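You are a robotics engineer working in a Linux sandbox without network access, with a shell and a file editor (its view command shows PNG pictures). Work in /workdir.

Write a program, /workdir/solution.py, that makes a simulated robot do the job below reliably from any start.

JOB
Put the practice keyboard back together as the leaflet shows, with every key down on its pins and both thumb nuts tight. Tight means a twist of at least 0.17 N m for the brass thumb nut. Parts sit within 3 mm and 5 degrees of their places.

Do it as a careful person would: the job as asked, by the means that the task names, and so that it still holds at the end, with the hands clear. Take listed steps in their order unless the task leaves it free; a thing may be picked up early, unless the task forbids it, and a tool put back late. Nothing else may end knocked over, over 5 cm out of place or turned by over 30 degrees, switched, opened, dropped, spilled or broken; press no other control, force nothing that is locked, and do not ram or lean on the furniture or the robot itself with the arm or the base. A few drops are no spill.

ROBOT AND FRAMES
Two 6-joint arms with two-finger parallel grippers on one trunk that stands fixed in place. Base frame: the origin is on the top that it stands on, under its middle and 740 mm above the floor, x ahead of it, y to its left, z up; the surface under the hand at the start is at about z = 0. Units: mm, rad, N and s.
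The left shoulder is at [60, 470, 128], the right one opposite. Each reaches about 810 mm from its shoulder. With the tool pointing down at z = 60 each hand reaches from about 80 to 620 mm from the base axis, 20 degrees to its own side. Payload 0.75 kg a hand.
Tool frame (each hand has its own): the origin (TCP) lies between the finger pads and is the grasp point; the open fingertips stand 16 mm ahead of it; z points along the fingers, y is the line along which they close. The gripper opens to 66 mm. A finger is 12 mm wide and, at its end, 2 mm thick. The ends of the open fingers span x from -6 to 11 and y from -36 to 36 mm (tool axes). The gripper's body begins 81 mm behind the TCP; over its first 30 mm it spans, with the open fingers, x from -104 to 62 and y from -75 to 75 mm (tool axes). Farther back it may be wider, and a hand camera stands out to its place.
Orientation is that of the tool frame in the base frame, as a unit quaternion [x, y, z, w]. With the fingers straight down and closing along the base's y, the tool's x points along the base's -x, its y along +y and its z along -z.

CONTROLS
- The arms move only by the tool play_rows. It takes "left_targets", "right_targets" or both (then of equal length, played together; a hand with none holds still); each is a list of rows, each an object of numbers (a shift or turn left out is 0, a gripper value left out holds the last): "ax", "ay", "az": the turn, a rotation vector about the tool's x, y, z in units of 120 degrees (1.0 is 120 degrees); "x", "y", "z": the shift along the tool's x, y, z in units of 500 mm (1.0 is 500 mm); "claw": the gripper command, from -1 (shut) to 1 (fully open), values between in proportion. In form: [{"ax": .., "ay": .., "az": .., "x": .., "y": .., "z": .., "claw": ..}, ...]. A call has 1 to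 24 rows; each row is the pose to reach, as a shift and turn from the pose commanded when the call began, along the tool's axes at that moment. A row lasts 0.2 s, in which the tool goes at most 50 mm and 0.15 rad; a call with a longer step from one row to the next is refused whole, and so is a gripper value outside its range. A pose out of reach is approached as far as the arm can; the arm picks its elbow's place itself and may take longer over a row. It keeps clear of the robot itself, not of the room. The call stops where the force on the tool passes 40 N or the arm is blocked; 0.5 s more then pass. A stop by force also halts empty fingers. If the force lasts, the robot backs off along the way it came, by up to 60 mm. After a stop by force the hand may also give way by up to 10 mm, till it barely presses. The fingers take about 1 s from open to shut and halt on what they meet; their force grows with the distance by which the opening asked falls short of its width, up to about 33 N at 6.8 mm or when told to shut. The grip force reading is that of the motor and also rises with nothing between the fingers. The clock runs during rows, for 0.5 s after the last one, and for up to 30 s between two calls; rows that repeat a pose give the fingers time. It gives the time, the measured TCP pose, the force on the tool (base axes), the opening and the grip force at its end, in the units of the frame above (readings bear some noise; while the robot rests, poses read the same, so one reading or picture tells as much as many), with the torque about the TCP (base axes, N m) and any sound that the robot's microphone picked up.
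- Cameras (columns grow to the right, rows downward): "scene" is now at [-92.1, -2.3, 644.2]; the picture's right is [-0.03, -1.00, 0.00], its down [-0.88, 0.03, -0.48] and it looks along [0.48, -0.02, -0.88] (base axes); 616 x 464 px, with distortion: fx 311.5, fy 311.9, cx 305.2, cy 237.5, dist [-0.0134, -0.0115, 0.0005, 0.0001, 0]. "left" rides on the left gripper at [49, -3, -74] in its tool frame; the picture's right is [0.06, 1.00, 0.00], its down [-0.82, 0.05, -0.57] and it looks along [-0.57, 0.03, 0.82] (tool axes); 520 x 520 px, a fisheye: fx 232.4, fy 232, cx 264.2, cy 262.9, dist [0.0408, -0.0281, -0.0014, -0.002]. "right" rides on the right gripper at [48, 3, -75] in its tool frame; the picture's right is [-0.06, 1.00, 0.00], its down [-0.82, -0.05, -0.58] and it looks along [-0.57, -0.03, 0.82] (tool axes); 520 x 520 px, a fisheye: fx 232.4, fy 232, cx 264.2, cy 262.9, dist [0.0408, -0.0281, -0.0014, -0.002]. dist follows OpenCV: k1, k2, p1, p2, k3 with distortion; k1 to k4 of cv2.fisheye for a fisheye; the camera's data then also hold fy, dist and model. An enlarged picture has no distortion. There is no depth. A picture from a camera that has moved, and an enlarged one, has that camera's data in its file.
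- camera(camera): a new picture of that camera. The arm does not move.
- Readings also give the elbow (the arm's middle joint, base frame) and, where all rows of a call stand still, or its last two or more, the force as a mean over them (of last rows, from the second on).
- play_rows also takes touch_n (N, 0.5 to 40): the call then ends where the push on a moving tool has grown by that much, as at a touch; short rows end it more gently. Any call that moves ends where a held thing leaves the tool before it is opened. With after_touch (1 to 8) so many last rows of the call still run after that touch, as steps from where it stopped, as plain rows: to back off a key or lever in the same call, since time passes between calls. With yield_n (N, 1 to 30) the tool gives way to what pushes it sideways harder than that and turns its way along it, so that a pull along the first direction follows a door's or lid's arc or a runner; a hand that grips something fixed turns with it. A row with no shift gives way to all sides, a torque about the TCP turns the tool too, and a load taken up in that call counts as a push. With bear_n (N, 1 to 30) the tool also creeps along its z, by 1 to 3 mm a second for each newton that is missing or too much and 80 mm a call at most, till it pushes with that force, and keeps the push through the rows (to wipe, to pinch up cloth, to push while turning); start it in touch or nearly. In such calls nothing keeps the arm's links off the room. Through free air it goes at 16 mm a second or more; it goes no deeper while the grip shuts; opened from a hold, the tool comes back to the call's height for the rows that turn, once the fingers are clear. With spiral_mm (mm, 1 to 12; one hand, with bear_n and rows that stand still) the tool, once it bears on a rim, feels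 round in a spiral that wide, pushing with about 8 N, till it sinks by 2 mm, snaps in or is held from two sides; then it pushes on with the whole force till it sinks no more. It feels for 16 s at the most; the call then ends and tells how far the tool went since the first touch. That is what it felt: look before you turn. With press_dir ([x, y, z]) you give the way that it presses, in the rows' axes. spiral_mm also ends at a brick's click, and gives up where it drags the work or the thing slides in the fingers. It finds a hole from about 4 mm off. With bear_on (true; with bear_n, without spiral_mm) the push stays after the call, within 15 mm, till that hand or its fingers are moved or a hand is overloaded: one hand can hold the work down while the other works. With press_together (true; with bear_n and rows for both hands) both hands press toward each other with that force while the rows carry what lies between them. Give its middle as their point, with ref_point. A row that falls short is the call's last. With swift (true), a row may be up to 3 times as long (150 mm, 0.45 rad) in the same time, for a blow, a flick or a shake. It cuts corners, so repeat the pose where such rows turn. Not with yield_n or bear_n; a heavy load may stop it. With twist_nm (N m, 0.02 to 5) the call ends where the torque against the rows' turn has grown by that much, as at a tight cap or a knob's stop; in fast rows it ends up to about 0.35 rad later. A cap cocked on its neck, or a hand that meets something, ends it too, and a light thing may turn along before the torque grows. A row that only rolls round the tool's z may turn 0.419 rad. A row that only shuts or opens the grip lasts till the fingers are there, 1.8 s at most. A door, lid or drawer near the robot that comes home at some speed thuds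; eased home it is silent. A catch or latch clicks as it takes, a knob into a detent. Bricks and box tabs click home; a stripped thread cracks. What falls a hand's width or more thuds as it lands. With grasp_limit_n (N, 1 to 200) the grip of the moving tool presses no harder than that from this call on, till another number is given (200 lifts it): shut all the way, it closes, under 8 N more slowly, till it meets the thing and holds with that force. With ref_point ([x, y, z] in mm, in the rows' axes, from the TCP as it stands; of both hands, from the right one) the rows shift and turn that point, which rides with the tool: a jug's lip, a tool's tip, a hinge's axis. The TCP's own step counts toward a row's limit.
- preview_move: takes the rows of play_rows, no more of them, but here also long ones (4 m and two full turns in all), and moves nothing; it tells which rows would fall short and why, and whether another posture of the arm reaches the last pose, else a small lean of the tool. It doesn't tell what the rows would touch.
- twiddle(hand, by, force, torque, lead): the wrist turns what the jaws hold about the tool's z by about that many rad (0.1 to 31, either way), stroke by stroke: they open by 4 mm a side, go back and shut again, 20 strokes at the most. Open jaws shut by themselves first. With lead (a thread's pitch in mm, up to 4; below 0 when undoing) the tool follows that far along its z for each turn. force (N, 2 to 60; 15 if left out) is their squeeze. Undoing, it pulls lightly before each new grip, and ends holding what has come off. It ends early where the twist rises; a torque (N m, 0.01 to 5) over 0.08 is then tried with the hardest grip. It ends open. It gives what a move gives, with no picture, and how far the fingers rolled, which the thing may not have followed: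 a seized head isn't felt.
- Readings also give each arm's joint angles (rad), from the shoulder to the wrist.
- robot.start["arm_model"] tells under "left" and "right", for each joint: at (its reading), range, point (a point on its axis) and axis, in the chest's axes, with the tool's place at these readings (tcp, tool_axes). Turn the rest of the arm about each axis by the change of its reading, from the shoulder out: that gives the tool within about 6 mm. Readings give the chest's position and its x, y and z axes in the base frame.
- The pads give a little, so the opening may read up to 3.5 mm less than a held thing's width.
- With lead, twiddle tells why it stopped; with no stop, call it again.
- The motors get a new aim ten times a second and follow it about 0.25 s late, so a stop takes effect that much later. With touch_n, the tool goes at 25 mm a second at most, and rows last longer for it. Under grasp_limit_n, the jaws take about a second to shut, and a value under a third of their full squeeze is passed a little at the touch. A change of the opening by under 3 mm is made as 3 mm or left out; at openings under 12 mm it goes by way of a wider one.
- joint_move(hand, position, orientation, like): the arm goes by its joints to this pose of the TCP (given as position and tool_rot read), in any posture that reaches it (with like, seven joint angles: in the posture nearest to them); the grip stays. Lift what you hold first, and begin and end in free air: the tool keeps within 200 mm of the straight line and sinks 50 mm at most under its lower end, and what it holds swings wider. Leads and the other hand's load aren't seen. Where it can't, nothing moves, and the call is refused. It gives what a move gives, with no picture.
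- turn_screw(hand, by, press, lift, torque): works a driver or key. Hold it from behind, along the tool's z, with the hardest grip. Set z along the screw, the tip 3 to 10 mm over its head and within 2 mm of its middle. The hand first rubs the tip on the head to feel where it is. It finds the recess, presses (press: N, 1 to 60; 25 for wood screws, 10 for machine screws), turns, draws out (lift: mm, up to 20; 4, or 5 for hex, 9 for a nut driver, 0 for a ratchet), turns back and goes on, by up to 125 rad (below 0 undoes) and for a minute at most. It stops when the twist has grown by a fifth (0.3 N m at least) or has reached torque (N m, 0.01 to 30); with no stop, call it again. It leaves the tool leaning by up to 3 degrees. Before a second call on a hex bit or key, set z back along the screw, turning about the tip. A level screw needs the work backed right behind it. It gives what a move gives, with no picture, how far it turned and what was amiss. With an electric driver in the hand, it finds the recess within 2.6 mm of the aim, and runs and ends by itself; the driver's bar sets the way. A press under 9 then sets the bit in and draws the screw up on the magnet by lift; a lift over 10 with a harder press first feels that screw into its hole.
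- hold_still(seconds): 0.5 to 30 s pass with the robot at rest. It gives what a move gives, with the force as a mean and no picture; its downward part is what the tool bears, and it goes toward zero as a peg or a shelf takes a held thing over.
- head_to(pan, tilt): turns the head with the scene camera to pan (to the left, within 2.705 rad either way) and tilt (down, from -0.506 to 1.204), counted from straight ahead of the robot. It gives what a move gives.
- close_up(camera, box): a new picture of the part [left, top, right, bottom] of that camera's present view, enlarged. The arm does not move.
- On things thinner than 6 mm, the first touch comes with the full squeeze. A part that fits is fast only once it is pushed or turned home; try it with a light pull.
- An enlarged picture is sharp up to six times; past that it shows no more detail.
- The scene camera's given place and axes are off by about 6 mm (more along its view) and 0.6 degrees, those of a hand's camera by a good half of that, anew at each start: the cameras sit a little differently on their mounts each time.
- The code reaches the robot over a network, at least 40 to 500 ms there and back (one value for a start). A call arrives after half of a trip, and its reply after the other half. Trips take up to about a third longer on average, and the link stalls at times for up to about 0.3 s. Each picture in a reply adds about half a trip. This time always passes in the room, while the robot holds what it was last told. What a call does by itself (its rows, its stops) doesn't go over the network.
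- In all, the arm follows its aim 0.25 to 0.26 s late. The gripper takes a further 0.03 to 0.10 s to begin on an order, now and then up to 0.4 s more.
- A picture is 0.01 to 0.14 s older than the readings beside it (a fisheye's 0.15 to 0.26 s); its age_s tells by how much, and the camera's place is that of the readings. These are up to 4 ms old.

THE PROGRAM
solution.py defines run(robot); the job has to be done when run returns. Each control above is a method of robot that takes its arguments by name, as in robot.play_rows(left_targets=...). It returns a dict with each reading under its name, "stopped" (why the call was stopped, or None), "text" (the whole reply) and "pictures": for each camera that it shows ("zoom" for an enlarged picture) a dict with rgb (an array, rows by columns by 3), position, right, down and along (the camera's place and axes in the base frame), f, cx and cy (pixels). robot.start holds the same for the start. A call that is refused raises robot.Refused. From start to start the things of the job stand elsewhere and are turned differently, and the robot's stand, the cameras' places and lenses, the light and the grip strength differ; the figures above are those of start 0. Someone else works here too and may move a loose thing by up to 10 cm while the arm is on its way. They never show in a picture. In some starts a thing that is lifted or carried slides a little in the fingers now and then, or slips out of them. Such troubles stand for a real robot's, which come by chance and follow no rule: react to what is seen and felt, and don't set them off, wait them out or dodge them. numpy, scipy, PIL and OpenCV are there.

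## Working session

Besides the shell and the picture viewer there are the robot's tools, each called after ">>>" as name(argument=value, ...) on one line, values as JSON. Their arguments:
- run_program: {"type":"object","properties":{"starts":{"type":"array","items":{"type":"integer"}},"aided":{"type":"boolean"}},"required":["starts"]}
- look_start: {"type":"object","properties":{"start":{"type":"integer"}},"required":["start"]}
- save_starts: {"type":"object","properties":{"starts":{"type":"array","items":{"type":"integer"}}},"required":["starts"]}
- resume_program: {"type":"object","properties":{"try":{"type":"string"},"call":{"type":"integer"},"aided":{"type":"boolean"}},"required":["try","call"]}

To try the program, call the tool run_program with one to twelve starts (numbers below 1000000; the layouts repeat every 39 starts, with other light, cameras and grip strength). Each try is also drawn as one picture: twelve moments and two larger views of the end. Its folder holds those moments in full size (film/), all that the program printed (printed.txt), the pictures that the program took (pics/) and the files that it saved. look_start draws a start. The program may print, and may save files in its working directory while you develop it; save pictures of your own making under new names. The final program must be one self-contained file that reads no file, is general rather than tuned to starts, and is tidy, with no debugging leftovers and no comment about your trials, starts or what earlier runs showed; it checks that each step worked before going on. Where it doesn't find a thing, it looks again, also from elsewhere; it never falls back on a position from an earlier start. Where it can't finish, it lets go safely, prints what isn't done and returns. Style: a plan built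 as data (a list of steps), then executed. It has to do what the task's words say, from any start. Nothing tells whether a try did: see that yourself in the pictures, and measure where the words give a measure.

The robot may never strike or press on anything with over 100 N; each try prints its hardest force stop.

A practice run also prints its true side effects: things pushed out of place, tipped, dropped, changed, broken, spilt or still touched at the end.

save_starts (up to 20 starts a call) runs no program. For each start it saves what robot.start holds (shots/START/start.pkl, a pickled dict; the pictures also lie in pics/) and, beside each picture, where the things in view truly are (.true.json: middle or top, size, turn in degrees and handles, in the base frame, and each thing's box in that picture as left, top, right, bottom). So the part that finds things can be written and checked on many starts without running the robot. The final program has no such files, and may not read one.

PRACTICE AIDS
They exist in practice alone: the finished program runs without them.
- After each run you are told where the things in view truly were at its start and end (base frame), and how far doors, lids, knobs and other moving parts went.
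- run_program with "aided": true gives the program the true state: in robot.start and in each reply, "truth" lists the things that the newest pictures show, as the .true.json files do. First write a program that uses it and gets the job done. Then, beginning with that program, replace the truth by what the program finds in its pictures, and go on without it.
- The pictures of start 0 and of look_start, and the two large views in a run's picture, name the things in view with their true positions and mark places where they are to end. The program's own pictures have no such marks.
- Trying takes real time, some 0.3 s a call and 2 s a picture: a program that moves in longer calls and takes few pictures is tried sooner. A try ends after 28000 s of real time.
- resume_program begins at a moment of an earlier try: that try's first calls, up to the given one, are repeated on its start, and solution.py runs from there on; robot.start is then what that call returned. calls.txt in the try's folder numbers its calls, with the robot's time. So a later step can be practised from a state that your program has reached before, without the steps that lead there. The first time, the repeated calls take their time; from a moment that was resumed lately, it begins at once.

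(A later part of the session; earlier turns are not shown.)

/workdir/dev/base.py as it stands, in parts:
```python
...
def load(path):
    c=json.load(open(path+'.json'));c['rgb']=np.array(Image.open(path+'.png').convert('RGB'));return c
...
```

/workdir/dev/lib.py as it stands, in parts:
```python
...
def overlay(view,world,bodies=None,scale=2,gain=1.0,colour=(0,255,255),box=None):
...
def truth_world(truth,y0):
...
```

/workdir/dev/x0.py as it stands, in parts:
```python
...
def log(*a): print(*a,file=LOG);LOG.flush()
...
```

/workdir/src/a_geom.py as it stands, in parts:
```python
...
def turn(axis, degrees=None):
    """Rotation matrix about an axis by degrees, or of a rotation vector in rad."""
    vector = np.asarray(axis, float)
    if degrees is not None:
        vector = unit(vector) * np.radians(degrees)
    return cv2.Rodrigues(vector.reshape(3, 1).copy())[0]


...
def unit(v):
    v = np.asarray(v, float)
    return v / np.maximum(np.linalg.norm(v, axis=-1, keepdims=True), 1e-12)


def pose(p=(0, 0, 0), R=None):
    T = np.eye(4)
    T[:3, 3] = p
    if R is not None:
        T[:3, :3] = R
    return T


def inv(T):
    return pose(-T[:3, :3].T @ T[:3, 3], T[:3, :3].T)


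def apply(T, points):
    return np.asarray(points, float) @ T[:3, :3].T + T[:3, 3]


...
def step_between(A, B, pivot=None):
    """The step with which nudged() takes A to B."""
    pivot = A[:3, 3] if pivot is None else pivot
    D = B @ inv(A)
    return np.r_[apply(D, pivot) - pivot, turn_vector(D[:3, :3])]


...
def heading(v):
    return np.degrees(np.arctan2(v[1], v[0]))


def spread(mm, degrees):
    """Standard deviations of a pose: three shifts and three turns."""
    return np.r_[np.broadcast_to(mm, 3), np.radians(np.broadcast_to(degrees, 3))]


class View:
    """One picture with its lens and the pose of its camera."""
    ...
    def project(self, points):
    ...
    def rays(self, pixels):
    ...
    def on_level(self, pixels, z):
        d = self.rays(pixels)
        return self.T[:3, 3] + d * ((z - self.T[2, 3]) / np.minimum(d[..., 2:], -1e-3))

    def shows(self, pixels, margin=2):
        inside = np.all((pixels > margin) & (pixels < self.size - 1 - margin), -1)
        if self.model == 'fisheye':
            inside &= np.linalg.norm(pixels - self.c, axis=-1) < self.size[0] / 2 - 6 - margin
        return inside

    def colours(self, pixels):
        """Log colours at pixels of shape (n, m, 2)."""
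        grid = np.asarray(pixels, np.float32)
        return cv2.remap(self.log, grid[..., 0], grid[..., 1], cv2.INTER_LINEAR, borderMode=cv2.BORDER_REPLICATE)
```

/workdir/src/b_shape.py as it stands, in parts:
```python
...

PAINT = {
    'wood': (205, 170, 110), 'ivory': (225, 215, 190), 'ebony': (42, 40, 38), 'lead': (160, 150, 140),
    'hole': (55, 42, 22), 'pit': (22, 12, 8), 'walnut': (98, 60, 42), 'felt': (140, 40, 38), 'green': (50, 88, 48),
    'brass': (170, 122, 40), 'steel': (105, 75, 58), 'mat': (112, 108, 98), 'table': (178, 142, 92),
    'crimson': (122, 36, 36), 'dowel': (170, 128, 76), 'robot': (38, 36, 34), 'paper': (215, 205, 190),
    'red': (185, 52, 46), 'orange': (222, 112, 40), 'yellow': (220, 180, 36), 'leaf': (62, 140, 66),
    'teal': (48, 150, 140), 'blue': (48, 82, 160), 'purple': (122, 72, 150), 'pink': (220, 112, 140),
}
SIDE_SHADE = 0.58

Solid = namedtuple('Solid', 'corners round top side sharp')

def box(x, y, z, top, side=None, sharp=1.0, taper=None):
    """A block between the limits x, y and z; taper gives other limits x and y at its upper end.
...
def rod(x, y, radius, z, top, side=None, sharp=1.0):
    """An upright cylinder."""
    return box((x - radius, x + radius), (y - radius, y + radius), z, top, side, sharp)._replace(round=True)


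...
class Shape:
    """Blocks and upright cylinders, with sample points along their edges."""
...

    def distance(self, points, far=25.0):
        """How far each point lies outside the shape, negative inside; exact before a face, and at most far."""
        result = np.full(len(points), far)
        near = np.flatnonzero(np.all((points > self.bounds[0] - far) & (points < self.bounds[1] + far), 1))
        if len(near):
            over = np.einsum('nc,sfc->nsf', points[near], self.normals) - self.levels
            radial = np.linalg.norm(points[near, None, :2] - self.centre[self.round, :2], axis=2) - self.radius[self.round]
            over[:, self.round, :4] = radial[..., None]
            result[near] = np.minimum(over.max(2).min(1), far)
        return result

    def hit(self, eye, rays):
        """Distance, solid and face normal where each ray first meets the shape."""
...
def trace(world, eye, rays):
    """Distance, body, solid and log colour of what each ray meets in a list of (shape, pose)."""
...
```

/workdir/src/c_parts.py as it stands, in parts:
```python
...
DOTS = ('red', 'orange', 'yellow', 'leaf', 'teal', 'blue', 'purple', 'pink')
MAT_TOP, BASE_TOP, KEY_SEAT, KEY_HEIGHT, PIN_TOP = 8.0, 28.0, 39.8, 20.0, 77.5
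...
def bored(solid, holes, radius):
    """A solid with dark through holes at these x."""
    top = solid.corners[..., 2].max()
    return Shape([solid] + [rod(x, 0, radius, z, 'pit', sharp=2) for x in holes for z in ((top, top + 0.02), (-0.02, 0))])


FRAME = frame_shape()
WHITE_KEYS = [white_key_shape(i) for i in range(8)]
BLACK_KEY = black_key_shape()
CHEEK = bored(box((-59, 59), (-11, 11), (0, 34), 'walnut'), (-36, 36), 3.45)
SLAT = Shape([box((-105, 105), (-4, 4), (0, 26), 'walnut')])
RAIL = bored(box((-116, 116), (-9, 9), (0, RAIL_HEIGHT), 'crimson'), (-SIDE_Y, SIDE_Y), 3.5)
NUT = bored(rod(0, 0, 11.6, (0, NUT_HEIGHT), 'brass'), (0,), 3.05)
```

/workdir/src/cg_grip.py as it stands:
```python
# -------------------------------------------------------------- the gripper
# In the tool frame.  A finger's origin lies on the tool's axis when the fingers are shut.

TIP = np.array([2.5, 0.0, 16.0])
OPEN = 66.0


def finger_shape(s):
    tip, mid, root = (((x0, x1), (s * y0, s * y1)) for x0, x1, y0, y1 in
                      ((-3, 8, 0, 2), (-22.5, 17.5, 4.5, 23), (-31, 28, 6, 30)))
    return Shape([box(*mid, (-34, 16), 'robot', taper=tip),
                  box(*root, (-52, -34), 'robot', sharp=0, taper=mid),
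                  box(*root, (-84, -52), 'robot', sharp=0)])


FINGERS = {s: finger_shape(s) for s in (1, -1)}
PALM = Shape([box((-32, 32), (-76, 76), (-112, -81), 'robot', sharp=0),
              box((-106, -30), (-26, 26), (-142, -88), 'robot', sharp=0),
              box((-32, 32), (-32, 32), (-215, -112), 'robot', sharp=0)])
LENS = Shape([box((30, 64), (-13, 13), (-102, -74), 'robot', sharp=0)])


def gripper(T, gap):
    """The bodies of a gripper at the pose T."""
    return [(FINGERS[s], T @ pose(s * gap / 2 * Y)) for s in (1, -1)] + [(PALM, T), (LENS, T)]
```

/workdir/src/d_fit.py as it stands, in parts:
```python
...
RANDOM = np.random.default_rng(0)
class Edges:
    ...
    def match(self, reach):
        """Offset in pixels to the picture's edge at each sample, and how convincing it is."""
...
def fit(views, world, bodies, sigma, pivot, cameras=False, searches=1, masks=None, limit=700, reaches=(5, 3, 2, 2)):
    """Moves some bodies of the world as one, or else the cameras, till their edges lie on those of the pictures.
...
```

View /workdir/pics/tmp.png

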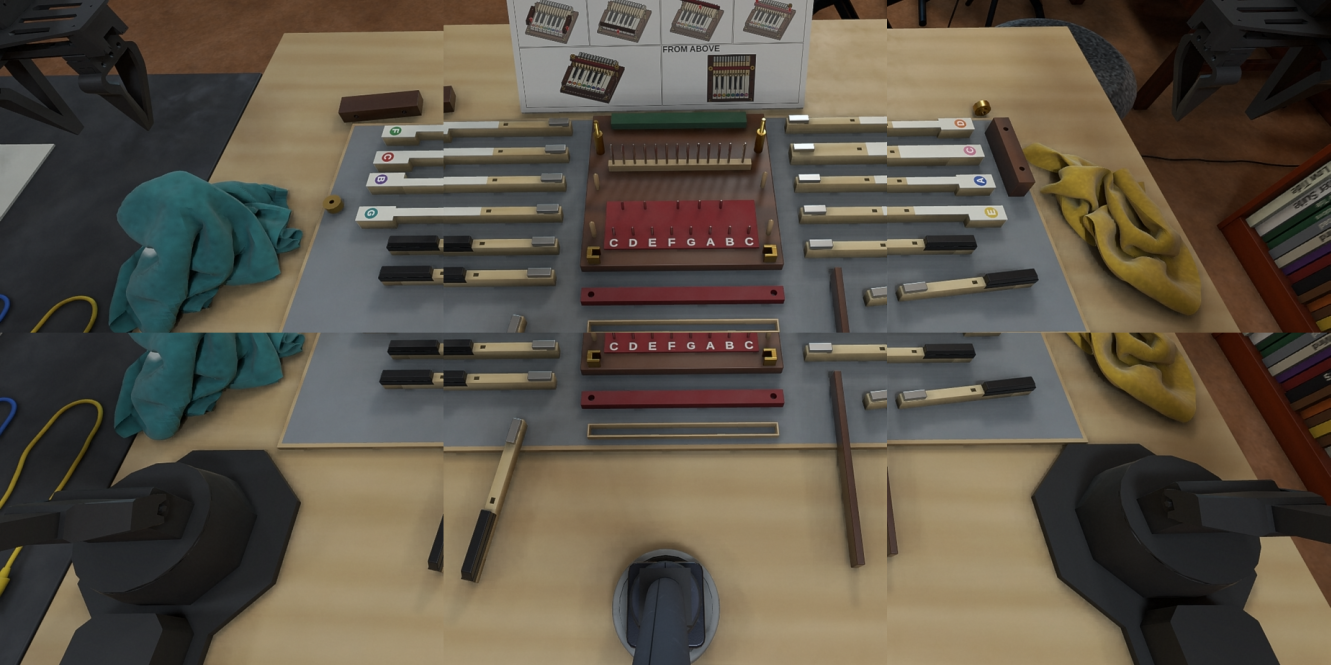

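```bash
cd /workdir; cat >> dev/lib.py <<'E'
def mosaic0(tiles,f=900.):
    vs=[View(t) for t in tiles];span=np.array([[(-.5-v.c)/v.f,(v.size-.5-v.c)/v.f] for v in vs]).reshape(-1,2)
    c=-span.min(0)*f;size=tuple((np.ptp(span,axis=0)*f).astype(int));rgb=np.zeros((size[1],size[0],3),np.uint8)
    for v in vs:
        M=np.c_[np.diag(f/v.f),c-v.c*f/v.f]
        cv2.warpAffine(v.rgb,M,size,rgb,cv2.INTER_LINEAR,cv2.BORDER_TRANSPARENT)
    return View(dict(tiles[0],rgb=rgb,f=f,cx=c[0],cy=c[1]))
Y0={0:-70,32:-70,1:80,25:80,28:80,36:80,4:30,11:30,17:30,22:30,30:30,38:30}
E
cat > /tmp/a.py <<'E'
exec(open('/workdir/dev/lib.py').read())
MAT1=Shape([box((-235,109),(-432,432),(0,8),'mat','wood')])
tab={}
for s in (0,2,8,17,26,28):
    p,t,st=pickle.load(open(f'runs/015_start{s}/rec.pkl','rb'));v=mosaic0(t);y0=Y0.get(s,-20)
    W=truth_world(st['truth'],y0);W[1]=(MAT1,W[0][1]);B=list(range(len(W)))
    f=fit([v],W,B,spread(8,.6),np.array([400,0,30.]),cameras=True,searches=3);print(s,f.score,v.size,step_between(v.given,v.T)*[1,1,1,57,57,57],set(x.get('fy') for x in t))
    w,h=v.size;uv=np.stack(np.meshgrid(np.arange(0,w,2),np.arange(0,h,2)),-1).reshape(-1,2);r=v.rays(uv)
    d,b,so,c=map(np.concatenate,zip(*[trace(W,v.T[:3,3],r[i:i+20000]) for i in range(0,len(r),20000)]))
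    obs=v.log[uv[:,1],uv[:,0]];mat=np.median(obs[b==1],0);print('mat',np.exp(mat)-14)
    P=v.on_level(uv,0);k=(b<0)&(P[:,0]>60)&(P[:,0]<160)&(abs(P[:,1])<300);tab.setdefault('table',[]).append(np.median(obs[k],0)-mat)
    for name,col in PAINT.items():
        for sh,tag in ((1,''),(SIDE_SHADE,'-side')):
            k=(np.abs(c-np.log(np.array(col)*sh+14)).max(1)<.01)&(b>=0)
            for i in np.unique(b[k]):
                if (k&(b==i)).sum()>15:tab.setdefault(name+tag+('F' if i==0 else ''),[]).append(np.median(obs[k&(b==i)],0)-mat)
    if s==8:Image.fromarray(overlay(v,W,B,1,1.3)).save('pics/tmp.png')
for n,x in tab.items():
    x=np.array(x);f=np.c_[x.mean(1),x[:,0]-x[:,1],x[:,1]-x[:,2]];print(n,len(x),(np.exp(np.median(x,0))*(110+14)-14).round(),np.median(f,0),f.std(0),f.min(0)[0].round(2),f.max(0)[0].round(2))
E
python /tmp/a.py
```

```text
0 0.6837328780833568 [1853  850] [-7.16 -2.01 13.12  0.1  -0.2  -0.41] {None}
mat [80.35 72.78 66.44]
2 0.6778437130915912 [2046  914] [-2.32 -5.03 -5.84  0.15  0.18  0.39] {None}
mat [93.3  88.77 83.32]
8 0.6445584835704969 [1987  895] [-1.94 -5.05 -1.45 -0.37  0.4   0.35] {None}
mat [82.46 79.25 74.21]
17 0.6556829330543537 [1860  852] [ 0.56 -6.8   0.79  0.14 -0.18  0.21] {None}
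mat [82.38 79.71 77.59]
26 0.7033130381236888 [2026  910] [ 8.82 -5.92 -7.97  0.7  -0.09 -0.3 ] {None}
mat [85.29 86.76 87.91]
28 0.6394087747776613 [2047  914] [ 1.05  0.17  3.23  0.07 -0.17  0.13] {None}
mat [73.69 71.05 69.13]
table 6 [182. 156. 116.] [0.27 0.14 0.26] [0.03 0.01 0.01] 0.25 0.34
woodF 6 [165. 146. 113.] [0.22 0.13 0.21] [0.05 0.02 0.02] 0.12 0.27
wood 72 [201. 180. 137.] [0.4  0.1  0.24] [0.08 0.02 0.01] 0.19 0.53
wood-sideF 6 [94. 78. 56.] [-0.34  0.16  0.27] [0.02 0.02 0.01] -0.36 -0.29
wood-side 78 [97. 87. 67.] [-0.24  0.1   0.23] [0.15 0.02 0.02] -0.49 0.24
ivory 47 [232. 229. 219.] [0.66 0.01 0.04] [0.04 0.01 0.01] 0.57 0.73
ebony 25 [49. 48. 49.] [-0.68  0.02 -0.02] [0.09 0.02 0.02] -0.86 -0.51
ebony-side 25 [31. 31. 32.] [-1. -0. -0.] [0.15 0.02 0.02] -1.29 -0.6
lead 72 [143. 147. 152.] [ 0.27  0.01 -0.  ] [0.31 0.02 0.03] -0.02 0.97
lead-side 71 [98. 93. 83.] [-0.17  0.05  0.1 ] [0.12 0.03 0.05] -0.49 0.12
pit 10 [45. 29. 23.] [-1.01  0.34  0.13] [0.12 0.04 0.04] -1.23 -0.84
walnutF 6 [94. 71. 60.] [-0.35  0.23  0.11] [0.07 0.03 0.02] -0.43 -0.24
walnut 15 [101.  77.  66.] [-0.27  0.23  0.09] [0.09 0.04 0.04] -0.49 -0.16
walnut-sideF 6 [54. 38. 32.] [-0.83  0.27  0.15] [0.05 0.02 0.02] -0.93 -0.75
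walnut-side 15 [51. 40. 36.] [-0.8   0.21  0.09] [0.12 0.06 0.06] -1.03 -0.53
feltF 6 [135.  56.  58.] [-0.31  0.74 -0.02] [0.04 0.01 0.01] -0.37 -0.26
felt-sideF 6 [78. 35. 34.] [-0.72  0.61  0.03] [0.06 0.04 0.01] -0.86 -0.69
greenF 6 [54. 79. 61.] [-0.46 -0.33  0.22] [0.02 0.02 0.01] -0.49 -0.45
green-sideF 6 [34. 49. 38.] [-0.83 -0.26  0.19] [0.03 0.02 0.01] -0.89 -0.81
brassF 6 [138. 115.  66.] [-0.06  0.18  0.46] [0.13 0.02 0.03] -0.22 0.11
brass-sideF 6 [65. 44. 21.] [-0.82  0.3   0.55] [0.03 0.02 0.02] -0.9 -0.8
steelF 6 [98. 65. 60.] [-0.36  0.36  0.07] [0.03 0.03 0.02] -0.43 -0.32
steel-sideF 6 [82. 55. 47.] [-0.52  0.33  0.13] [0.03 0.01 0.01] -0.55 -0.48
mat 6 [109. 109. 110.] [-0.   -0.   -0.01] [0. 0. 0.] -0.01 -0.0
dowelF 6 [142. 117.  89.] [0.03 0.17 0.25] [0.02 0.01 0.02] 0.01 0.06
dowel-sideF 6 [111.  89.  66.] [-0.2   0.18  0.26] [0.02 0.02 0.02] -0.23 -0.16
red 6 [179. 120. 117.] [0.2  0.38 0.03] [0.06 0.07 0.01] 0.07 0.26
yellow 6 [227. 206. 131.] [0.46 0.09 0.4 ] [0.03 0.01 0.04] 0.44 0.51
leaf 6 [124. 156. 125.] [ 0.18 -0.22  0.2 ] [0.05 0.06 0.04] 0.08 0.21
teal 6 [118. 162. 161.] [ 0.25 -0.28  0.01] [0.05 0.07 0.01] 0.15 0.29
blue 6 [117. 133. 178.] [ 0.21 -0.11 -0.26] [0.03 0.03 0.03] 0.18 0.24
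purple 6 [150. 139. 170.] [ 0.29  0.09 -0.18] [0.05 0.02 0.04] 0.22 0.37
pink 6 [221. 163. 180.] [ 0.48  0.27 -0.07] [0.03 0.02 0.02] 0.43 0.52
orange 5 [219. 162. 136.] [0.37 0.25 0.19] [0.03 0.02 0.03] 0.34 0.43
hole 1 [88. 73. 47.] [-0.42  0.16  0.36] [0. 0. 0.] -0.42 -0.42
```

View /workdir/pics/tmp.png

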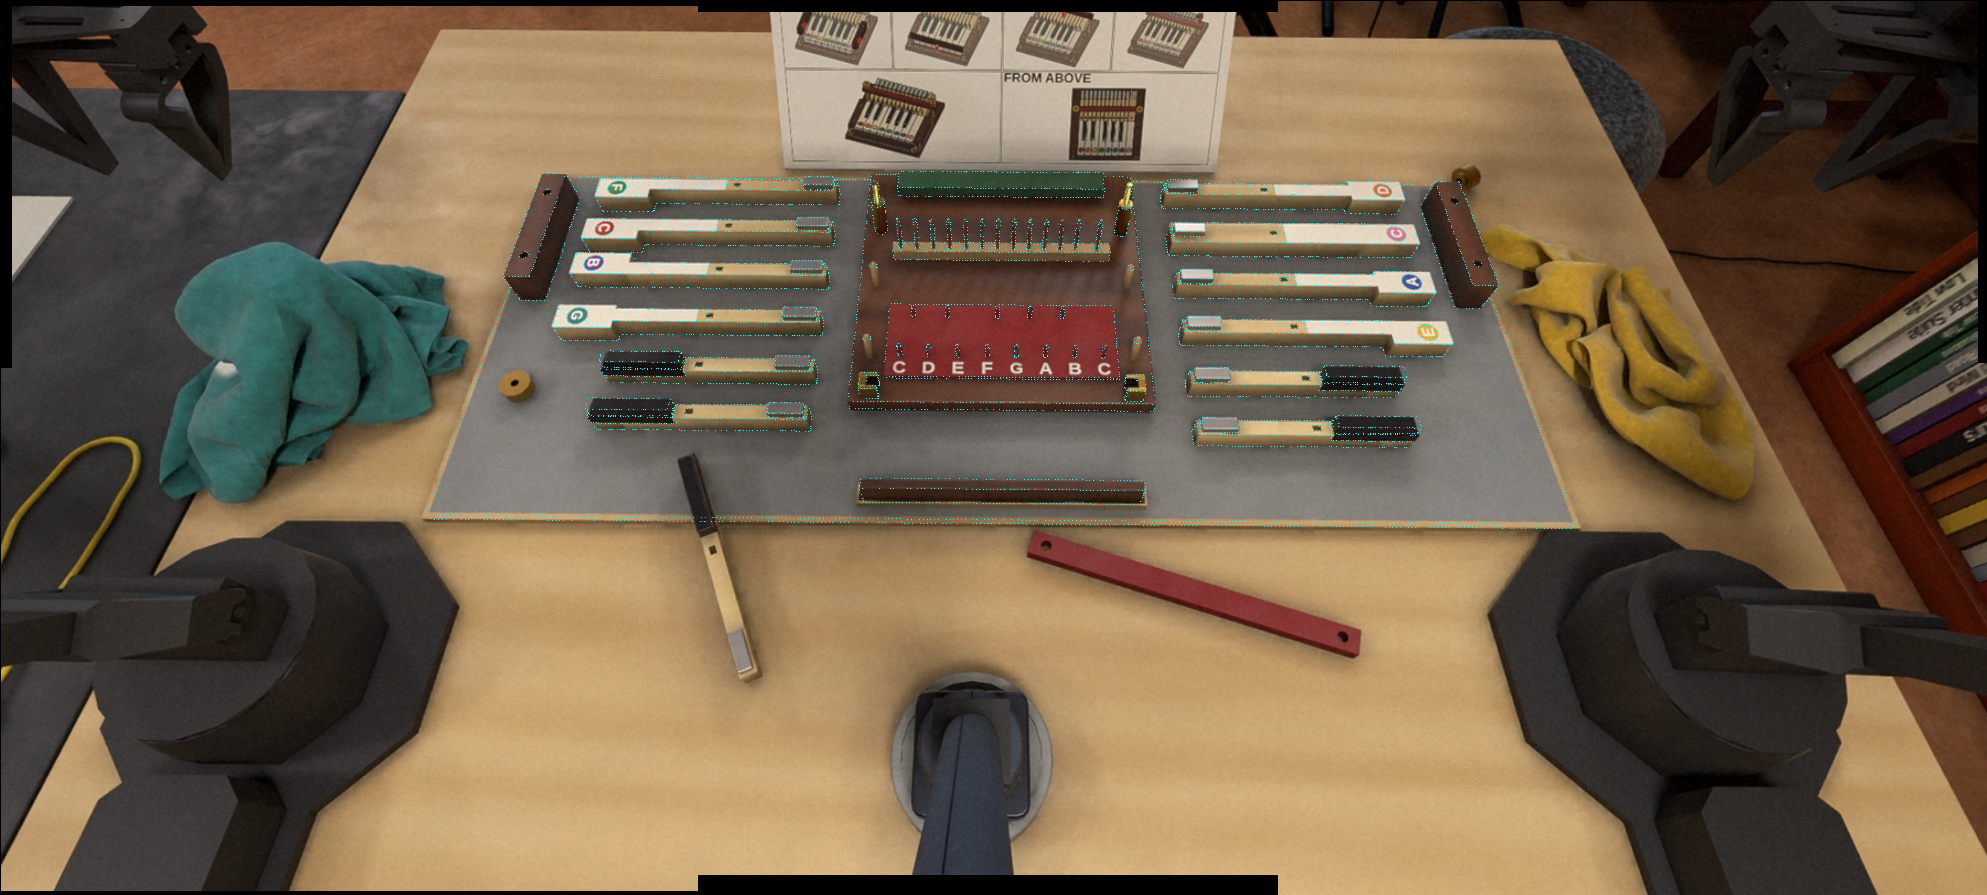

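```bash
cd /workdir; python - <<'E'
import re
s=open('src/b_shape.py').read()
a=s.index('PAINT = {');b=s.index('Solid =')
s=s[:a]+'''PAINT = {
    'wood': (201, 180, 137), 'ivory': (232, 229, 219), 'ebony': (49, 48, 49), 'lead': (150, 152, 156),
    'hole': (60, 48, 30), 'pit': (32, 20, 16), 'walnut': (100, 75, 65), 'felt': (135, 56, 58), 'green': (54, 79, 61),
    'brass': (150, 118, 54), 'steel': (130, 92, 78), 'mat': (110, 110, 110), 'table': (182, 156, 116),
    'crimson': (132, 52, 58), 'dowel': (185, 150, 112), 'robot': (44, 44, 45), 'paper': (190, 188, 184),
    'red': (179, 110, 107), 'orange': (219, 156, 126), 'yellow': (227, 204, 125), 'leaf': (116, 152, 118),
    'teal': (110, 160, 158), 'blue': (110, 127, 176), 'purple': (146, 132, 168), 'pink': (221, 158, 177),
}
SIDE_SHADE = 0.52

'''+s[b:]
s=s.replace('''    def distance(self, points''','''    def patches(self, spacing):
        """Points on the outside of the shape, with their normals and the names of their paints."""
        found = []
        for axis in range(3):
            lines = [np.linspace(lo, hi, 2 * int((hi - lo) / spacing + 1) + 1)[1::2] for lo, hi in self.bounds.T]
            lines[axis] = self.middle[axis]
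            grid = np.stack(np.meshgrid(*lines), -1).reshape(-1, 3)
            for eye in self.middle + 1e4 * np.outer((1, -1), np.eye(3)[axis]):
                rays = unit(grid - eye)
                depth, solid, normal = self.hit(eye, rays)
                found += [(eye + d * ray, n, self.solids[i].top if n[2] > 0.9 else self.solids[i].side)
                          for d, ray, i, n in zip(depth, rays, solid, normal) if d < np.inf]
        return [np.array(column) for column in zip(*found)]

    def distance(self, points''')
open('src/b_shape.py','w').write(s)
s=open('src/c_parts.py').read()
s=s.replace('''NUT = bored(''','''MAT = Shape([box((-172, 172), (-432, 432), (0, MAT_TOP), 'mat', 'wood'),
             box((-161.5, -146), (-111, 111), (MAT_TOP, 13), 'wood', sharp=0)])
LEAFLET = Shape([box((0, 170), (-211, 211), (0, 268), 'paper', sharp=0, taper=((149, 160), (-211, 211)))])
NUT = bored(''')
open('src/c_parts.py','w').write(s)
s=open('src/cg_grip.py').read()
s=s.replace("((-3, 8, 0, 2), (-22.5, 17.5, 4.5, 23), (-31, 28, 6, 30))","((-3, 8, 0.5, 2.6), (-22, 17.7, 5, 24), (-31, 28, 6, 31))")
s=s.replace('''def gripper(''','''STAND = Shape([rod(0, 0, 53, (0, 30), 'robot', sharp=0),
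               box((-36, 36), (-36, 36), (30, 400), 'robot', sharp=0, taper=((-110, -40), (-30, 30))),
               rod(60, 470, 108, (0, 25), 'robot', sharp=0), rod(60, -470, 108, (0, 25), 'robot', sharp=0),
               rod(60, 470, 72, (25, 170), 'robot', sharp=0), rod(60, -470, 72, (25, 170), 'robot', sharp=0)])


def gripper(''')
open('src/cg_grip.py','w').write(s)
E
cat > src/f_find.py <<'E'
# ------------------------------------------------------------ finding parts

WORK_AREA = ((-20, 660), (-620, 620))
TONES = np.array([[1 / 3, 1, 0], [1 / 3, -1, 1], [1 / 3, 0, -1]])
UPRIGHT, OVERTURNED = [np.eye(3)], [turn(X, 180)]
ON_ITS_SIDE = [turn(X, 90), turn(X, -90)]


def mosaic(pictures, f=900.0):
    """One view from several enlarged pictures of a camera at rest."""
    tiles = [View(picture) for picture in pictures]
    span = np.vstack([(np.array([0 * t.size, t.size]) - 0.5 - t.c) / t.f for t in tiles])
    c, size = -span.min(0) * f, (np.ptp(span, axis=0) * f).astype(int)
    rgb = np.zeros((size[1], size[0], 3), np.uint8)
    for t in tiles:
        cv2.warpAffine(t.rgb, np.c_[np.diag(f / t.f), c - t.c * f / t.f], tuple(size), rgb, cv2.INTER_LINEAR,
                       cv2.BORDER_TRANSPARENT)
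    return View(dict(pictures[0], rgb=rgb, f=f, cx=c[0], cy=c[1]))


def likeness(tones, wanted, shade=0.3):
    """From 0 to 1: how well brightness and hue, as TONES gives them, match."""
    miss = (tones - wanted) / np.array([shade, 0.075, 0.075], np.float32)
    return np.exp(-0.5 * np.sum(miss * miss, -1))


def paint_tones(names, light=1.0):
    return (np.log(np.array([PAINT[name] for name in names]) * np.reshape(light, (-1, 1)) + 14) @ TONES).astype(np.float32)


def ground_under(points, world):
    """Height of the mat or the table under each point."""
    height = np.zeros(len(points))
    for shape, T in world:
        if shape is MAT:
            height[MAT.distance(apply(inv(T), points * [1, 1, 0] + 4 * Z)) < 0] = MAT_TOP
    return height


class Finder:
    """Searches one view for parts, among what the known world doesn't explain."""

    def __init__(self, view, world):
        self.view, self.world, self.eye = view, list(world), view.T[:3, 3]
        self.cell = max(1, int(view.f[0] / 400))
        self.pixels = np.stack(np.meshgrid(*(np.arange(0, n, self.cell) for n in view.size)), -1)
        self.tones = (view.log[::self.cell, ::self.cell] @ TONES).astype(np.float32)
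        self.depth, self.expected = np.zeros(self.pixels.shape[:2]), np.zeros_like(self.tones)
        body = self._expect(np.s_[:, :])
        on_mat = np.isin(body, [i for i, (shape, _) in enumerate(world) if shape is MAT])
        if on_mat.sum() > 500:
            self.tones -= np.median(self.tones[on_mat], 0) - paint_tones(['mat'])
        else:
            middle = np.all(np.abs(view.on_level(self.pixels, 0)[..., :2] - [310, 0]) < [200, 400], -1)
            self.tones -= np.median(self.tones[middle], 0) - paint_tones(['mat', 'mat', 'table']).mean(0)
        self.explained = likeness(self.tones, self.expected)

    def _expect(self, window):
        size = self.depth[window].shape
        rays = np.array_split(self.view.rays(self.pixels[window].reshape(-1, 2)), size[0] * size[1] // 20000 + 1)
        depth, body, _, colour = map(np.concatenate, zip(*(trace(self.world, self.eye, part) for part in rays)))
        self.depth[window], self.expected[window] = depth.reshape(size), (colour @ TONES).reshape(*size, 3)
        return body.reshape(size)

    def learn(self, shape, T):
        """Adds a body to what is known."""
        self.world.append((shape, T))
        cells = np.maximum(self.view.project(apply(T, shape.corners)) // self.cell, 0).astype(int)
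        window = np.s_[max(cells[:, 1].min() - 4, 0):cells[:, 1].max() + 5, max(cells[:, 0].min() - 4, 0):cells[:, 0].max() + 5]
        if self.depth[window].size:
            self._expect(window)
            self.explained[window] = likeness(self.tones[window], self.expected[window])

    def _cells(self, points):
        pixels = self.view.project(points)
        cells = np.clip(np.rint(pixels / self.cell).astype(int), 0, np.array(self.depth.shape[::-1]) - 1)
        return (cells[..., 1], cells[..., 0]), self.view.shows(pixels)

    def _evidence(self, points, normals, paints):
        """For patches of some guesses: their likeness, how much of it is news, and whether they are in view."""
        cells, shown = self._cells(points)
        sight = self.eye - points
        distance = np.linalg.norm(sight, axis=-1)
        shown &= (np.sum(sight * normals, -1) > 0.2 * distance) & (self.depth[cells] > distance - 8)
        up = normals[..., 2] > 0.7
        wanted = np.where(up[..., None], paint_tones(paints), paint_tones(paints, SIDE_SHADE))
        like = likeness(self.tones[cells], wanted)
        return like, like - self.explained[cells], shown

    def guesses(self, kind, rest, count):
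        """The likeliest poses for a part of this kind that lies on one of its faces."""
        points, normals, paints = kind.patches
        outward = RANDOM.permutation(np.flatnonzero(normals @ rest[2] > -0.7))[:300]
        outward = outward[np.argsort(np.arange(len(outward)) * np.where(normals[outward] @ rest[2] > 0.7, 1, 3))]
        floor = (kind.shape.corners @ rest[2]).min()
        points = (points - kind.shape.middle) @ rest.T
        height = kind.shape.middle @ rest[2] - floor
        pitch = 8 if kind.shape is FRAME else 3
        spots = np.stack(np.meshgrid(*(np.arange(lo, hi, pitch) for lo, hi in WORK_AREA), 0.0), -1).reshape(-1, 3)
        spots[:, 2] = ground_under(spots, self.world) + height
        odd = np.max([likeness(self.tones, tone) for light in (1, SIDE_SHADE) for tone in paint_tones(kind.paints, light)], 0)
        odd = cv2.morphologyEx((odd - self.explained > 0.35).astype(np.uint8), cv2.MORPH_OPEN, np.ones((2, 2)))
        cells, shown = self._cells(spots)
        spots = spots[shown & (cv2.dilate(odd, np.ones((9, 9)))[cells] > 0)].astype(np.float32)
        turns = np.array([turn(Z, a) for a in np.arange(0, 360, kind.turn_step)], np.float32)
        spot, which = (a.ravel() for a in np.indices((len(spots), len(turns))))
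        for used, kept in ((6, 40000), (24, 3000), (300, 3000)):
            chosen = outward[:used]
            offsets, facing = (np.einsum('tij,nj->tni', turns, a) for a in (points[chosen], normals[chosen] @ rest.T))
            merit = np.zeros(len(spot))
            for part in np.array_split(np.arange(len(spot)), len(spot) * used // 400000 + 1):
                _, news, shown = self._evidence(spots[spot[part], None] + offsets[which[part]], facing[which[part]], paints[chosen])
                merit[part] = np.sum(news * shown, 1) / (shown.sum(1) + 0.15 * len(chosen))
            best = np.argsort(-merit)[:kept]
            spot, which, merit = spot[best], which[best], merit[best]
        found = []
        while len(spot) and len(found) < count and merit[0] > 0.08:
            R = turns[which[0]].astype(float) @ rest
            found.append(pose(spots[spot[0]] - R @ kind.shape.middle, R))
            close = np.linalg.norm(spots[spot] - spots[spot[0]], axis=1) < 14
            if not kind.round:
                close &= turns[which, :, 0] @ turns[which[0], :, 0] > 0.95
            spot, which, merit = spot[~close], which[~close], merit[~close]
        return found

    def judge(self, kind, T):
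        """Fits a guess to the edges; gives the pose and a merit that counts edges and colours."""
        middle = apply(T, kind.shape.middle)
        result = fit([self.view], self.world + [(kind.shape, T)], [len(self.world)], kind.doubt, middle, searches=2, limit=400)
        T = result.T @ T
        points, normals, paints = kind.patches
        like, news, shown = self._evidence(apply(T, points), normals @ T[:3, :3].T, paints)
        if result.count < 12 or shown.sum() < 0.12 * len(shown) or not self._dot_agrees(kind, T):
            return T, 0.0
        return T, result.score * np.sqrt(like[shown].mean()) * np.clip(news[shown].mean() / 0.15, 0, 1)

    def _dot_agrees(self, kind, T):
        dots = [solid for solid in kind.shape.solids if solid.top in DOTS]
        if not dots or unit(self.eye - T[:3, 3]) @ T[:3, 2] < 0.3:
            return True
        ring = dots[0].corners.mean((0, 1, 2)) + [r * turn(Z, a)[0] for r in (3, 5, 6.5) for a in range(0, 360, 20)]
        hue = unit(self.tones[self._cells(apply(T, ring))[0]].mean(0)[1:] - paint_tones(['ivory'])[0, 1:])
        agreement = unit(paint_tones(DOTS)[:, 1:] - paint_tones(['ivory'])[0, 1:]) @ hue
        return agreement[DOTS.index(dots[0].top)] > agreement.max() - 0.03

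    def find(self, kind, rests, least):
        """The pose of one more part of this kind, if one has at least that merit."""
        best, most = None, least
        for rest in rests:
            for guess in self.guesses(kind, rest, 10):
                T, merit = self.judge(kind, guess)
                if merit > most:
                    best, most = T, merit
                if merit > 0.55:
                    break
        return best, most


E
cat > /tmp/a.py <<'E'
exec(open('/workdir/dev/lib.py').read())
class Kind:
    def __init__(s,name,shape,rests,spacing=6,step=4,round=False):
        s.name,s.shape,s.rests,s.turn_step,s.round=name,shape,rests,step,round;s.patches=shape.patches(spacing)
        n,c=np.unique(s.patches[2],return_counts=True);s.paints=n[c>.08*c.sum()];s.doubt=spread((3,3,3),(2.5,2.5,2.5))
KF=Kind('frame',FRAME,UPRIGHT,12,6);KF.doubt=spread((6,6,.1),(.05,.05,3))
K=[Kind(d,w,UPRIGHT) for d,w in zip(DOTS,WHITE_KEYS)]+[Kind('black',BLACK_KEY,UPRIGHT)]*5+[Kind('rail',RAIL,UPRIGHT,step=3)]+[Kind('cheek',CHEEK,UPRIGHT,step=6)]*2+[Kind('slat',SLAT,UPRIGHT,step=3)]+[Kind('nut',NUT,UPRIGHT,2.5,15,True)]*2
for s in map(int,sys.argv[1:]):
    p,t,st=pickle.load(open(f'runs/015_start{s}/rec.pkl','rb'));v=mosaic(t);t0=time.time()
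    F=Finder(v,[(STAND,np.eye(4))]);T,m=F.find(KF,UPRIGHT,0);print(s,'frame',T[:3,3],heading(T[:3,0]),m,time.time()-t0)
    W=[(FRAME,T),(MAT,T@pose((-63,0,0))),(LEAFLET,T@pose((128,0,0))),(STAND,np.eye(4))]
    f=fit([v],W,[0],spread(8,.6),T[:3,3],cameras=True,searches=2);print(f.score)
    f=fit([v],W,[1],spread((5,5,.1),(.02,.02,1)),W[1][1][:3,3],searches=2);print(f.score,step_between(np.eye(4),f.T,W[1][1][:3,3]));W[1]=(MAT,f.T@W[1][1])
    F=Finder(v,W);todo=list(K)
    for rests,least in ((UPRIGHT,.5),(UPRIGHT+ON_ITS_SIDE+OVERTURNED,.1)):
        for k in list(todo):
            t0=time.time();T,m=F.find(k,rests,least)
            if T is not None:
                F.learn(k.shape,T);todo.remove(k);c=apply(T,k.shape.middle);tr=min(st['truth'],key=lambda t:np.linalg.norm(t['centre']-c))
                print(' ',k.name,round(m,2),c.round(),T[2,:3],tr['name'][:6],(c-tr['centre']).round(),round(time.time()-t0,1))
    print('missing',[k.name for k in todo])
    Image.fromarray(overlay(v,F.world,None,1,1.3)).save(f'pics/f{s}.png')
E
python /tmp/a.py 0 26
```

```text
0 frame [409.08 -65.69 -15.99] 0.41819927758522607 0.41649870910810216 1.2292959690093994
0.7112064634025516
0.7510780367323145 [-2.55 -2.11  0.02 -0.   -0.   -0.  ]
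  red 0.76 [430. 194.  12.] [0.02 0.01 1.  ] red-do [ -1.   2. -10.] 2.7
  yellow 0.74 [ 332. -326.   11.] [ 0.01 -0.01  1.  ] yellow [  5.   6. -11.] 2.5
  leaf 0.72 [478. 195.  12.] [0.02 0.01 1.  ] green- [ -2.   3. -10.] 2.3
  teal 0.74 [336. 194.  12.] [0.02 0.   1.  ] teal-d [  0.   2. -10.] 2.3
  blue 0.72 [ 383. -325.   12.] [ 0.01 -0.01  1.  ] blue-d [  4.   7. -10.] 2.2
  purple 0.72 [391. 194.  12.] [0.02 0.   1.  ] purple [ -1.   2. -10.] 2.0
  pink 0.76 [ 436. -325.   11.] [ 0.01 -0.01  1.  ] pink-d [  3.   7. -11.] 1.9
  black 0.63 [248. 168.  14.] [0.03 0.01 1.  ] black  [  1.   1. -10.] 2.3
  black 0.6 [ 286. -301.   14.] [ 0.01 -0.    1.  ] black  [  4.   6. -10.] 2.1
  black 0.65 [291. 169.  14.] [0.03 0.03 1.  ] black  [  1.   2. -10.] 2.0
  black 0.6 [ 242. -301.   15.] [ 0.01 -0.    1.  ] black  [ 5.  6. -9.] 2.0
  black 0.56 [206. 168.  14.] [ 0.03 -0.02  1.  ] black  [  2.   1. -10.] 1.9
  cheek 0.63 [ 428. -469.   17.] [-0.02 -0.03  1.  ] cheek  [ 3.  9. -8.] 0.5
  rail 0.37 [227. -67.   5.] [-0.02 -0.08 -1.  ] front  [ 42.   3. -16.] 2.4
  cheek 0.42 [519. 252.  18.] [-0.06 -0.03 -1.  ] cheek  [-14.  -3.   1.] 2.6
  slat 0.42 [189. -66.  12.] [ 0.02  0.05 -1.  ] front  [ 4.  4. -9.] 2.7
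  nut 0.49 [309. 338.   8.] [-0.    0.01 -1.  ] teal-d [-27. 146. -14.] 2.0
  nut 0.18 [ 313. -468.   10.] [-0.  1.  0.] cheek  [-112.   10.  -15.] 2.1
missing ['orange']
26 frame [404.48 -20.98 -16.  ] 1.669982937199936 0.12683565992815451 1.1405458450317383
0.6758728429664045
0.6303602332945099 [-2.56 -3.05 -0.01 -0.    0.   -0.  ]
  red 0.72 [419. 238.  13.] [0.03 0.02 1.  ] red-do [-12.  -4.  -9.] 2.4
  orange 0.69 [ 488. -279.   12.] [ 0.01 -0.    1.  ] orange [  3.   3. -10.] 2.3
  yellow 0.7 [ 333. -284.   12.] [-0.   -0.02  1.  ] yellow [  6.  -2. -10.] 2.2
  leaf 0.66 [466. 239.  13.] [0.03 0.02 1.  ] green- [-14.  -3.  -9.] 2.1
  teal 0.72 [326. 236.  12.] [0.03 0.03 1.  ] teal-d [-10.  -6. -10.] 2.0
  blue 0.73 [ 384. -282.   12.] [-0.   -0.01  1.  ] blue-d [  5.  -0. -10.] 1.9
  purple 0.73 [381. 237.  11.] [0.02 0.02 1.  ] purple [-11.  -5. -11.] 1.8
  pink 0.73 [ 437. -280.   12.] [ 0.   -0.02  1.  ] pink-d [  4.   2. -10.] 1.8
  black 0.6 [239. 209.  14.] [0.03 0.   1.  ] black  [ -8.  -8. -10.] 2.3
  black 0.62 [280. 210.  16.] [0.03 0.03 1.  ] black  [-10.  -7.  -8.] 2.3
  black 0.61 [ 287. -259.   15.] [ 0.01 -0.    1.  ] black  [ 5. -2. -9.] 2.1
  black 0.55 [ 232. -322.   16.] [0.   0.01 1.  ] black  [ 7. -4. -8.] 2.2
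  cheek 0.62 [ 434. -426.   16.] [0.03 0.03 1.  ] cheek  [ 9.  2. -9.] 0.6
  black 0.12 [146. 499.  15.] [-0.    0.01 -1.  ] black  [-101.  282.   -9.] 8.8
  rail 0.36 [222. -27.   6.] [ 0.   -0.08  1.  ] front  [ 79. 170. -14.] 2.4
  cheek 0.35 [520. 366.  10.] [-0.02 -1.    0.03] cheek  [-27. -10.  -1.] 2.7
  slat 0.35 [ 148. -204.   12.] [ 0.01  0.01 -1.  ] front  [ 5. -7. -8.] 2.6
  nut 0.25 [342. 385.  11.] [0. 1. 0.] teal-d [  6. 143. -11.] 2.2
  nut 0.18 [ 357. -513.    7.] [ 0. -0.  1.] cheek  [-68. -85. -18.] 2.3
missing []
```

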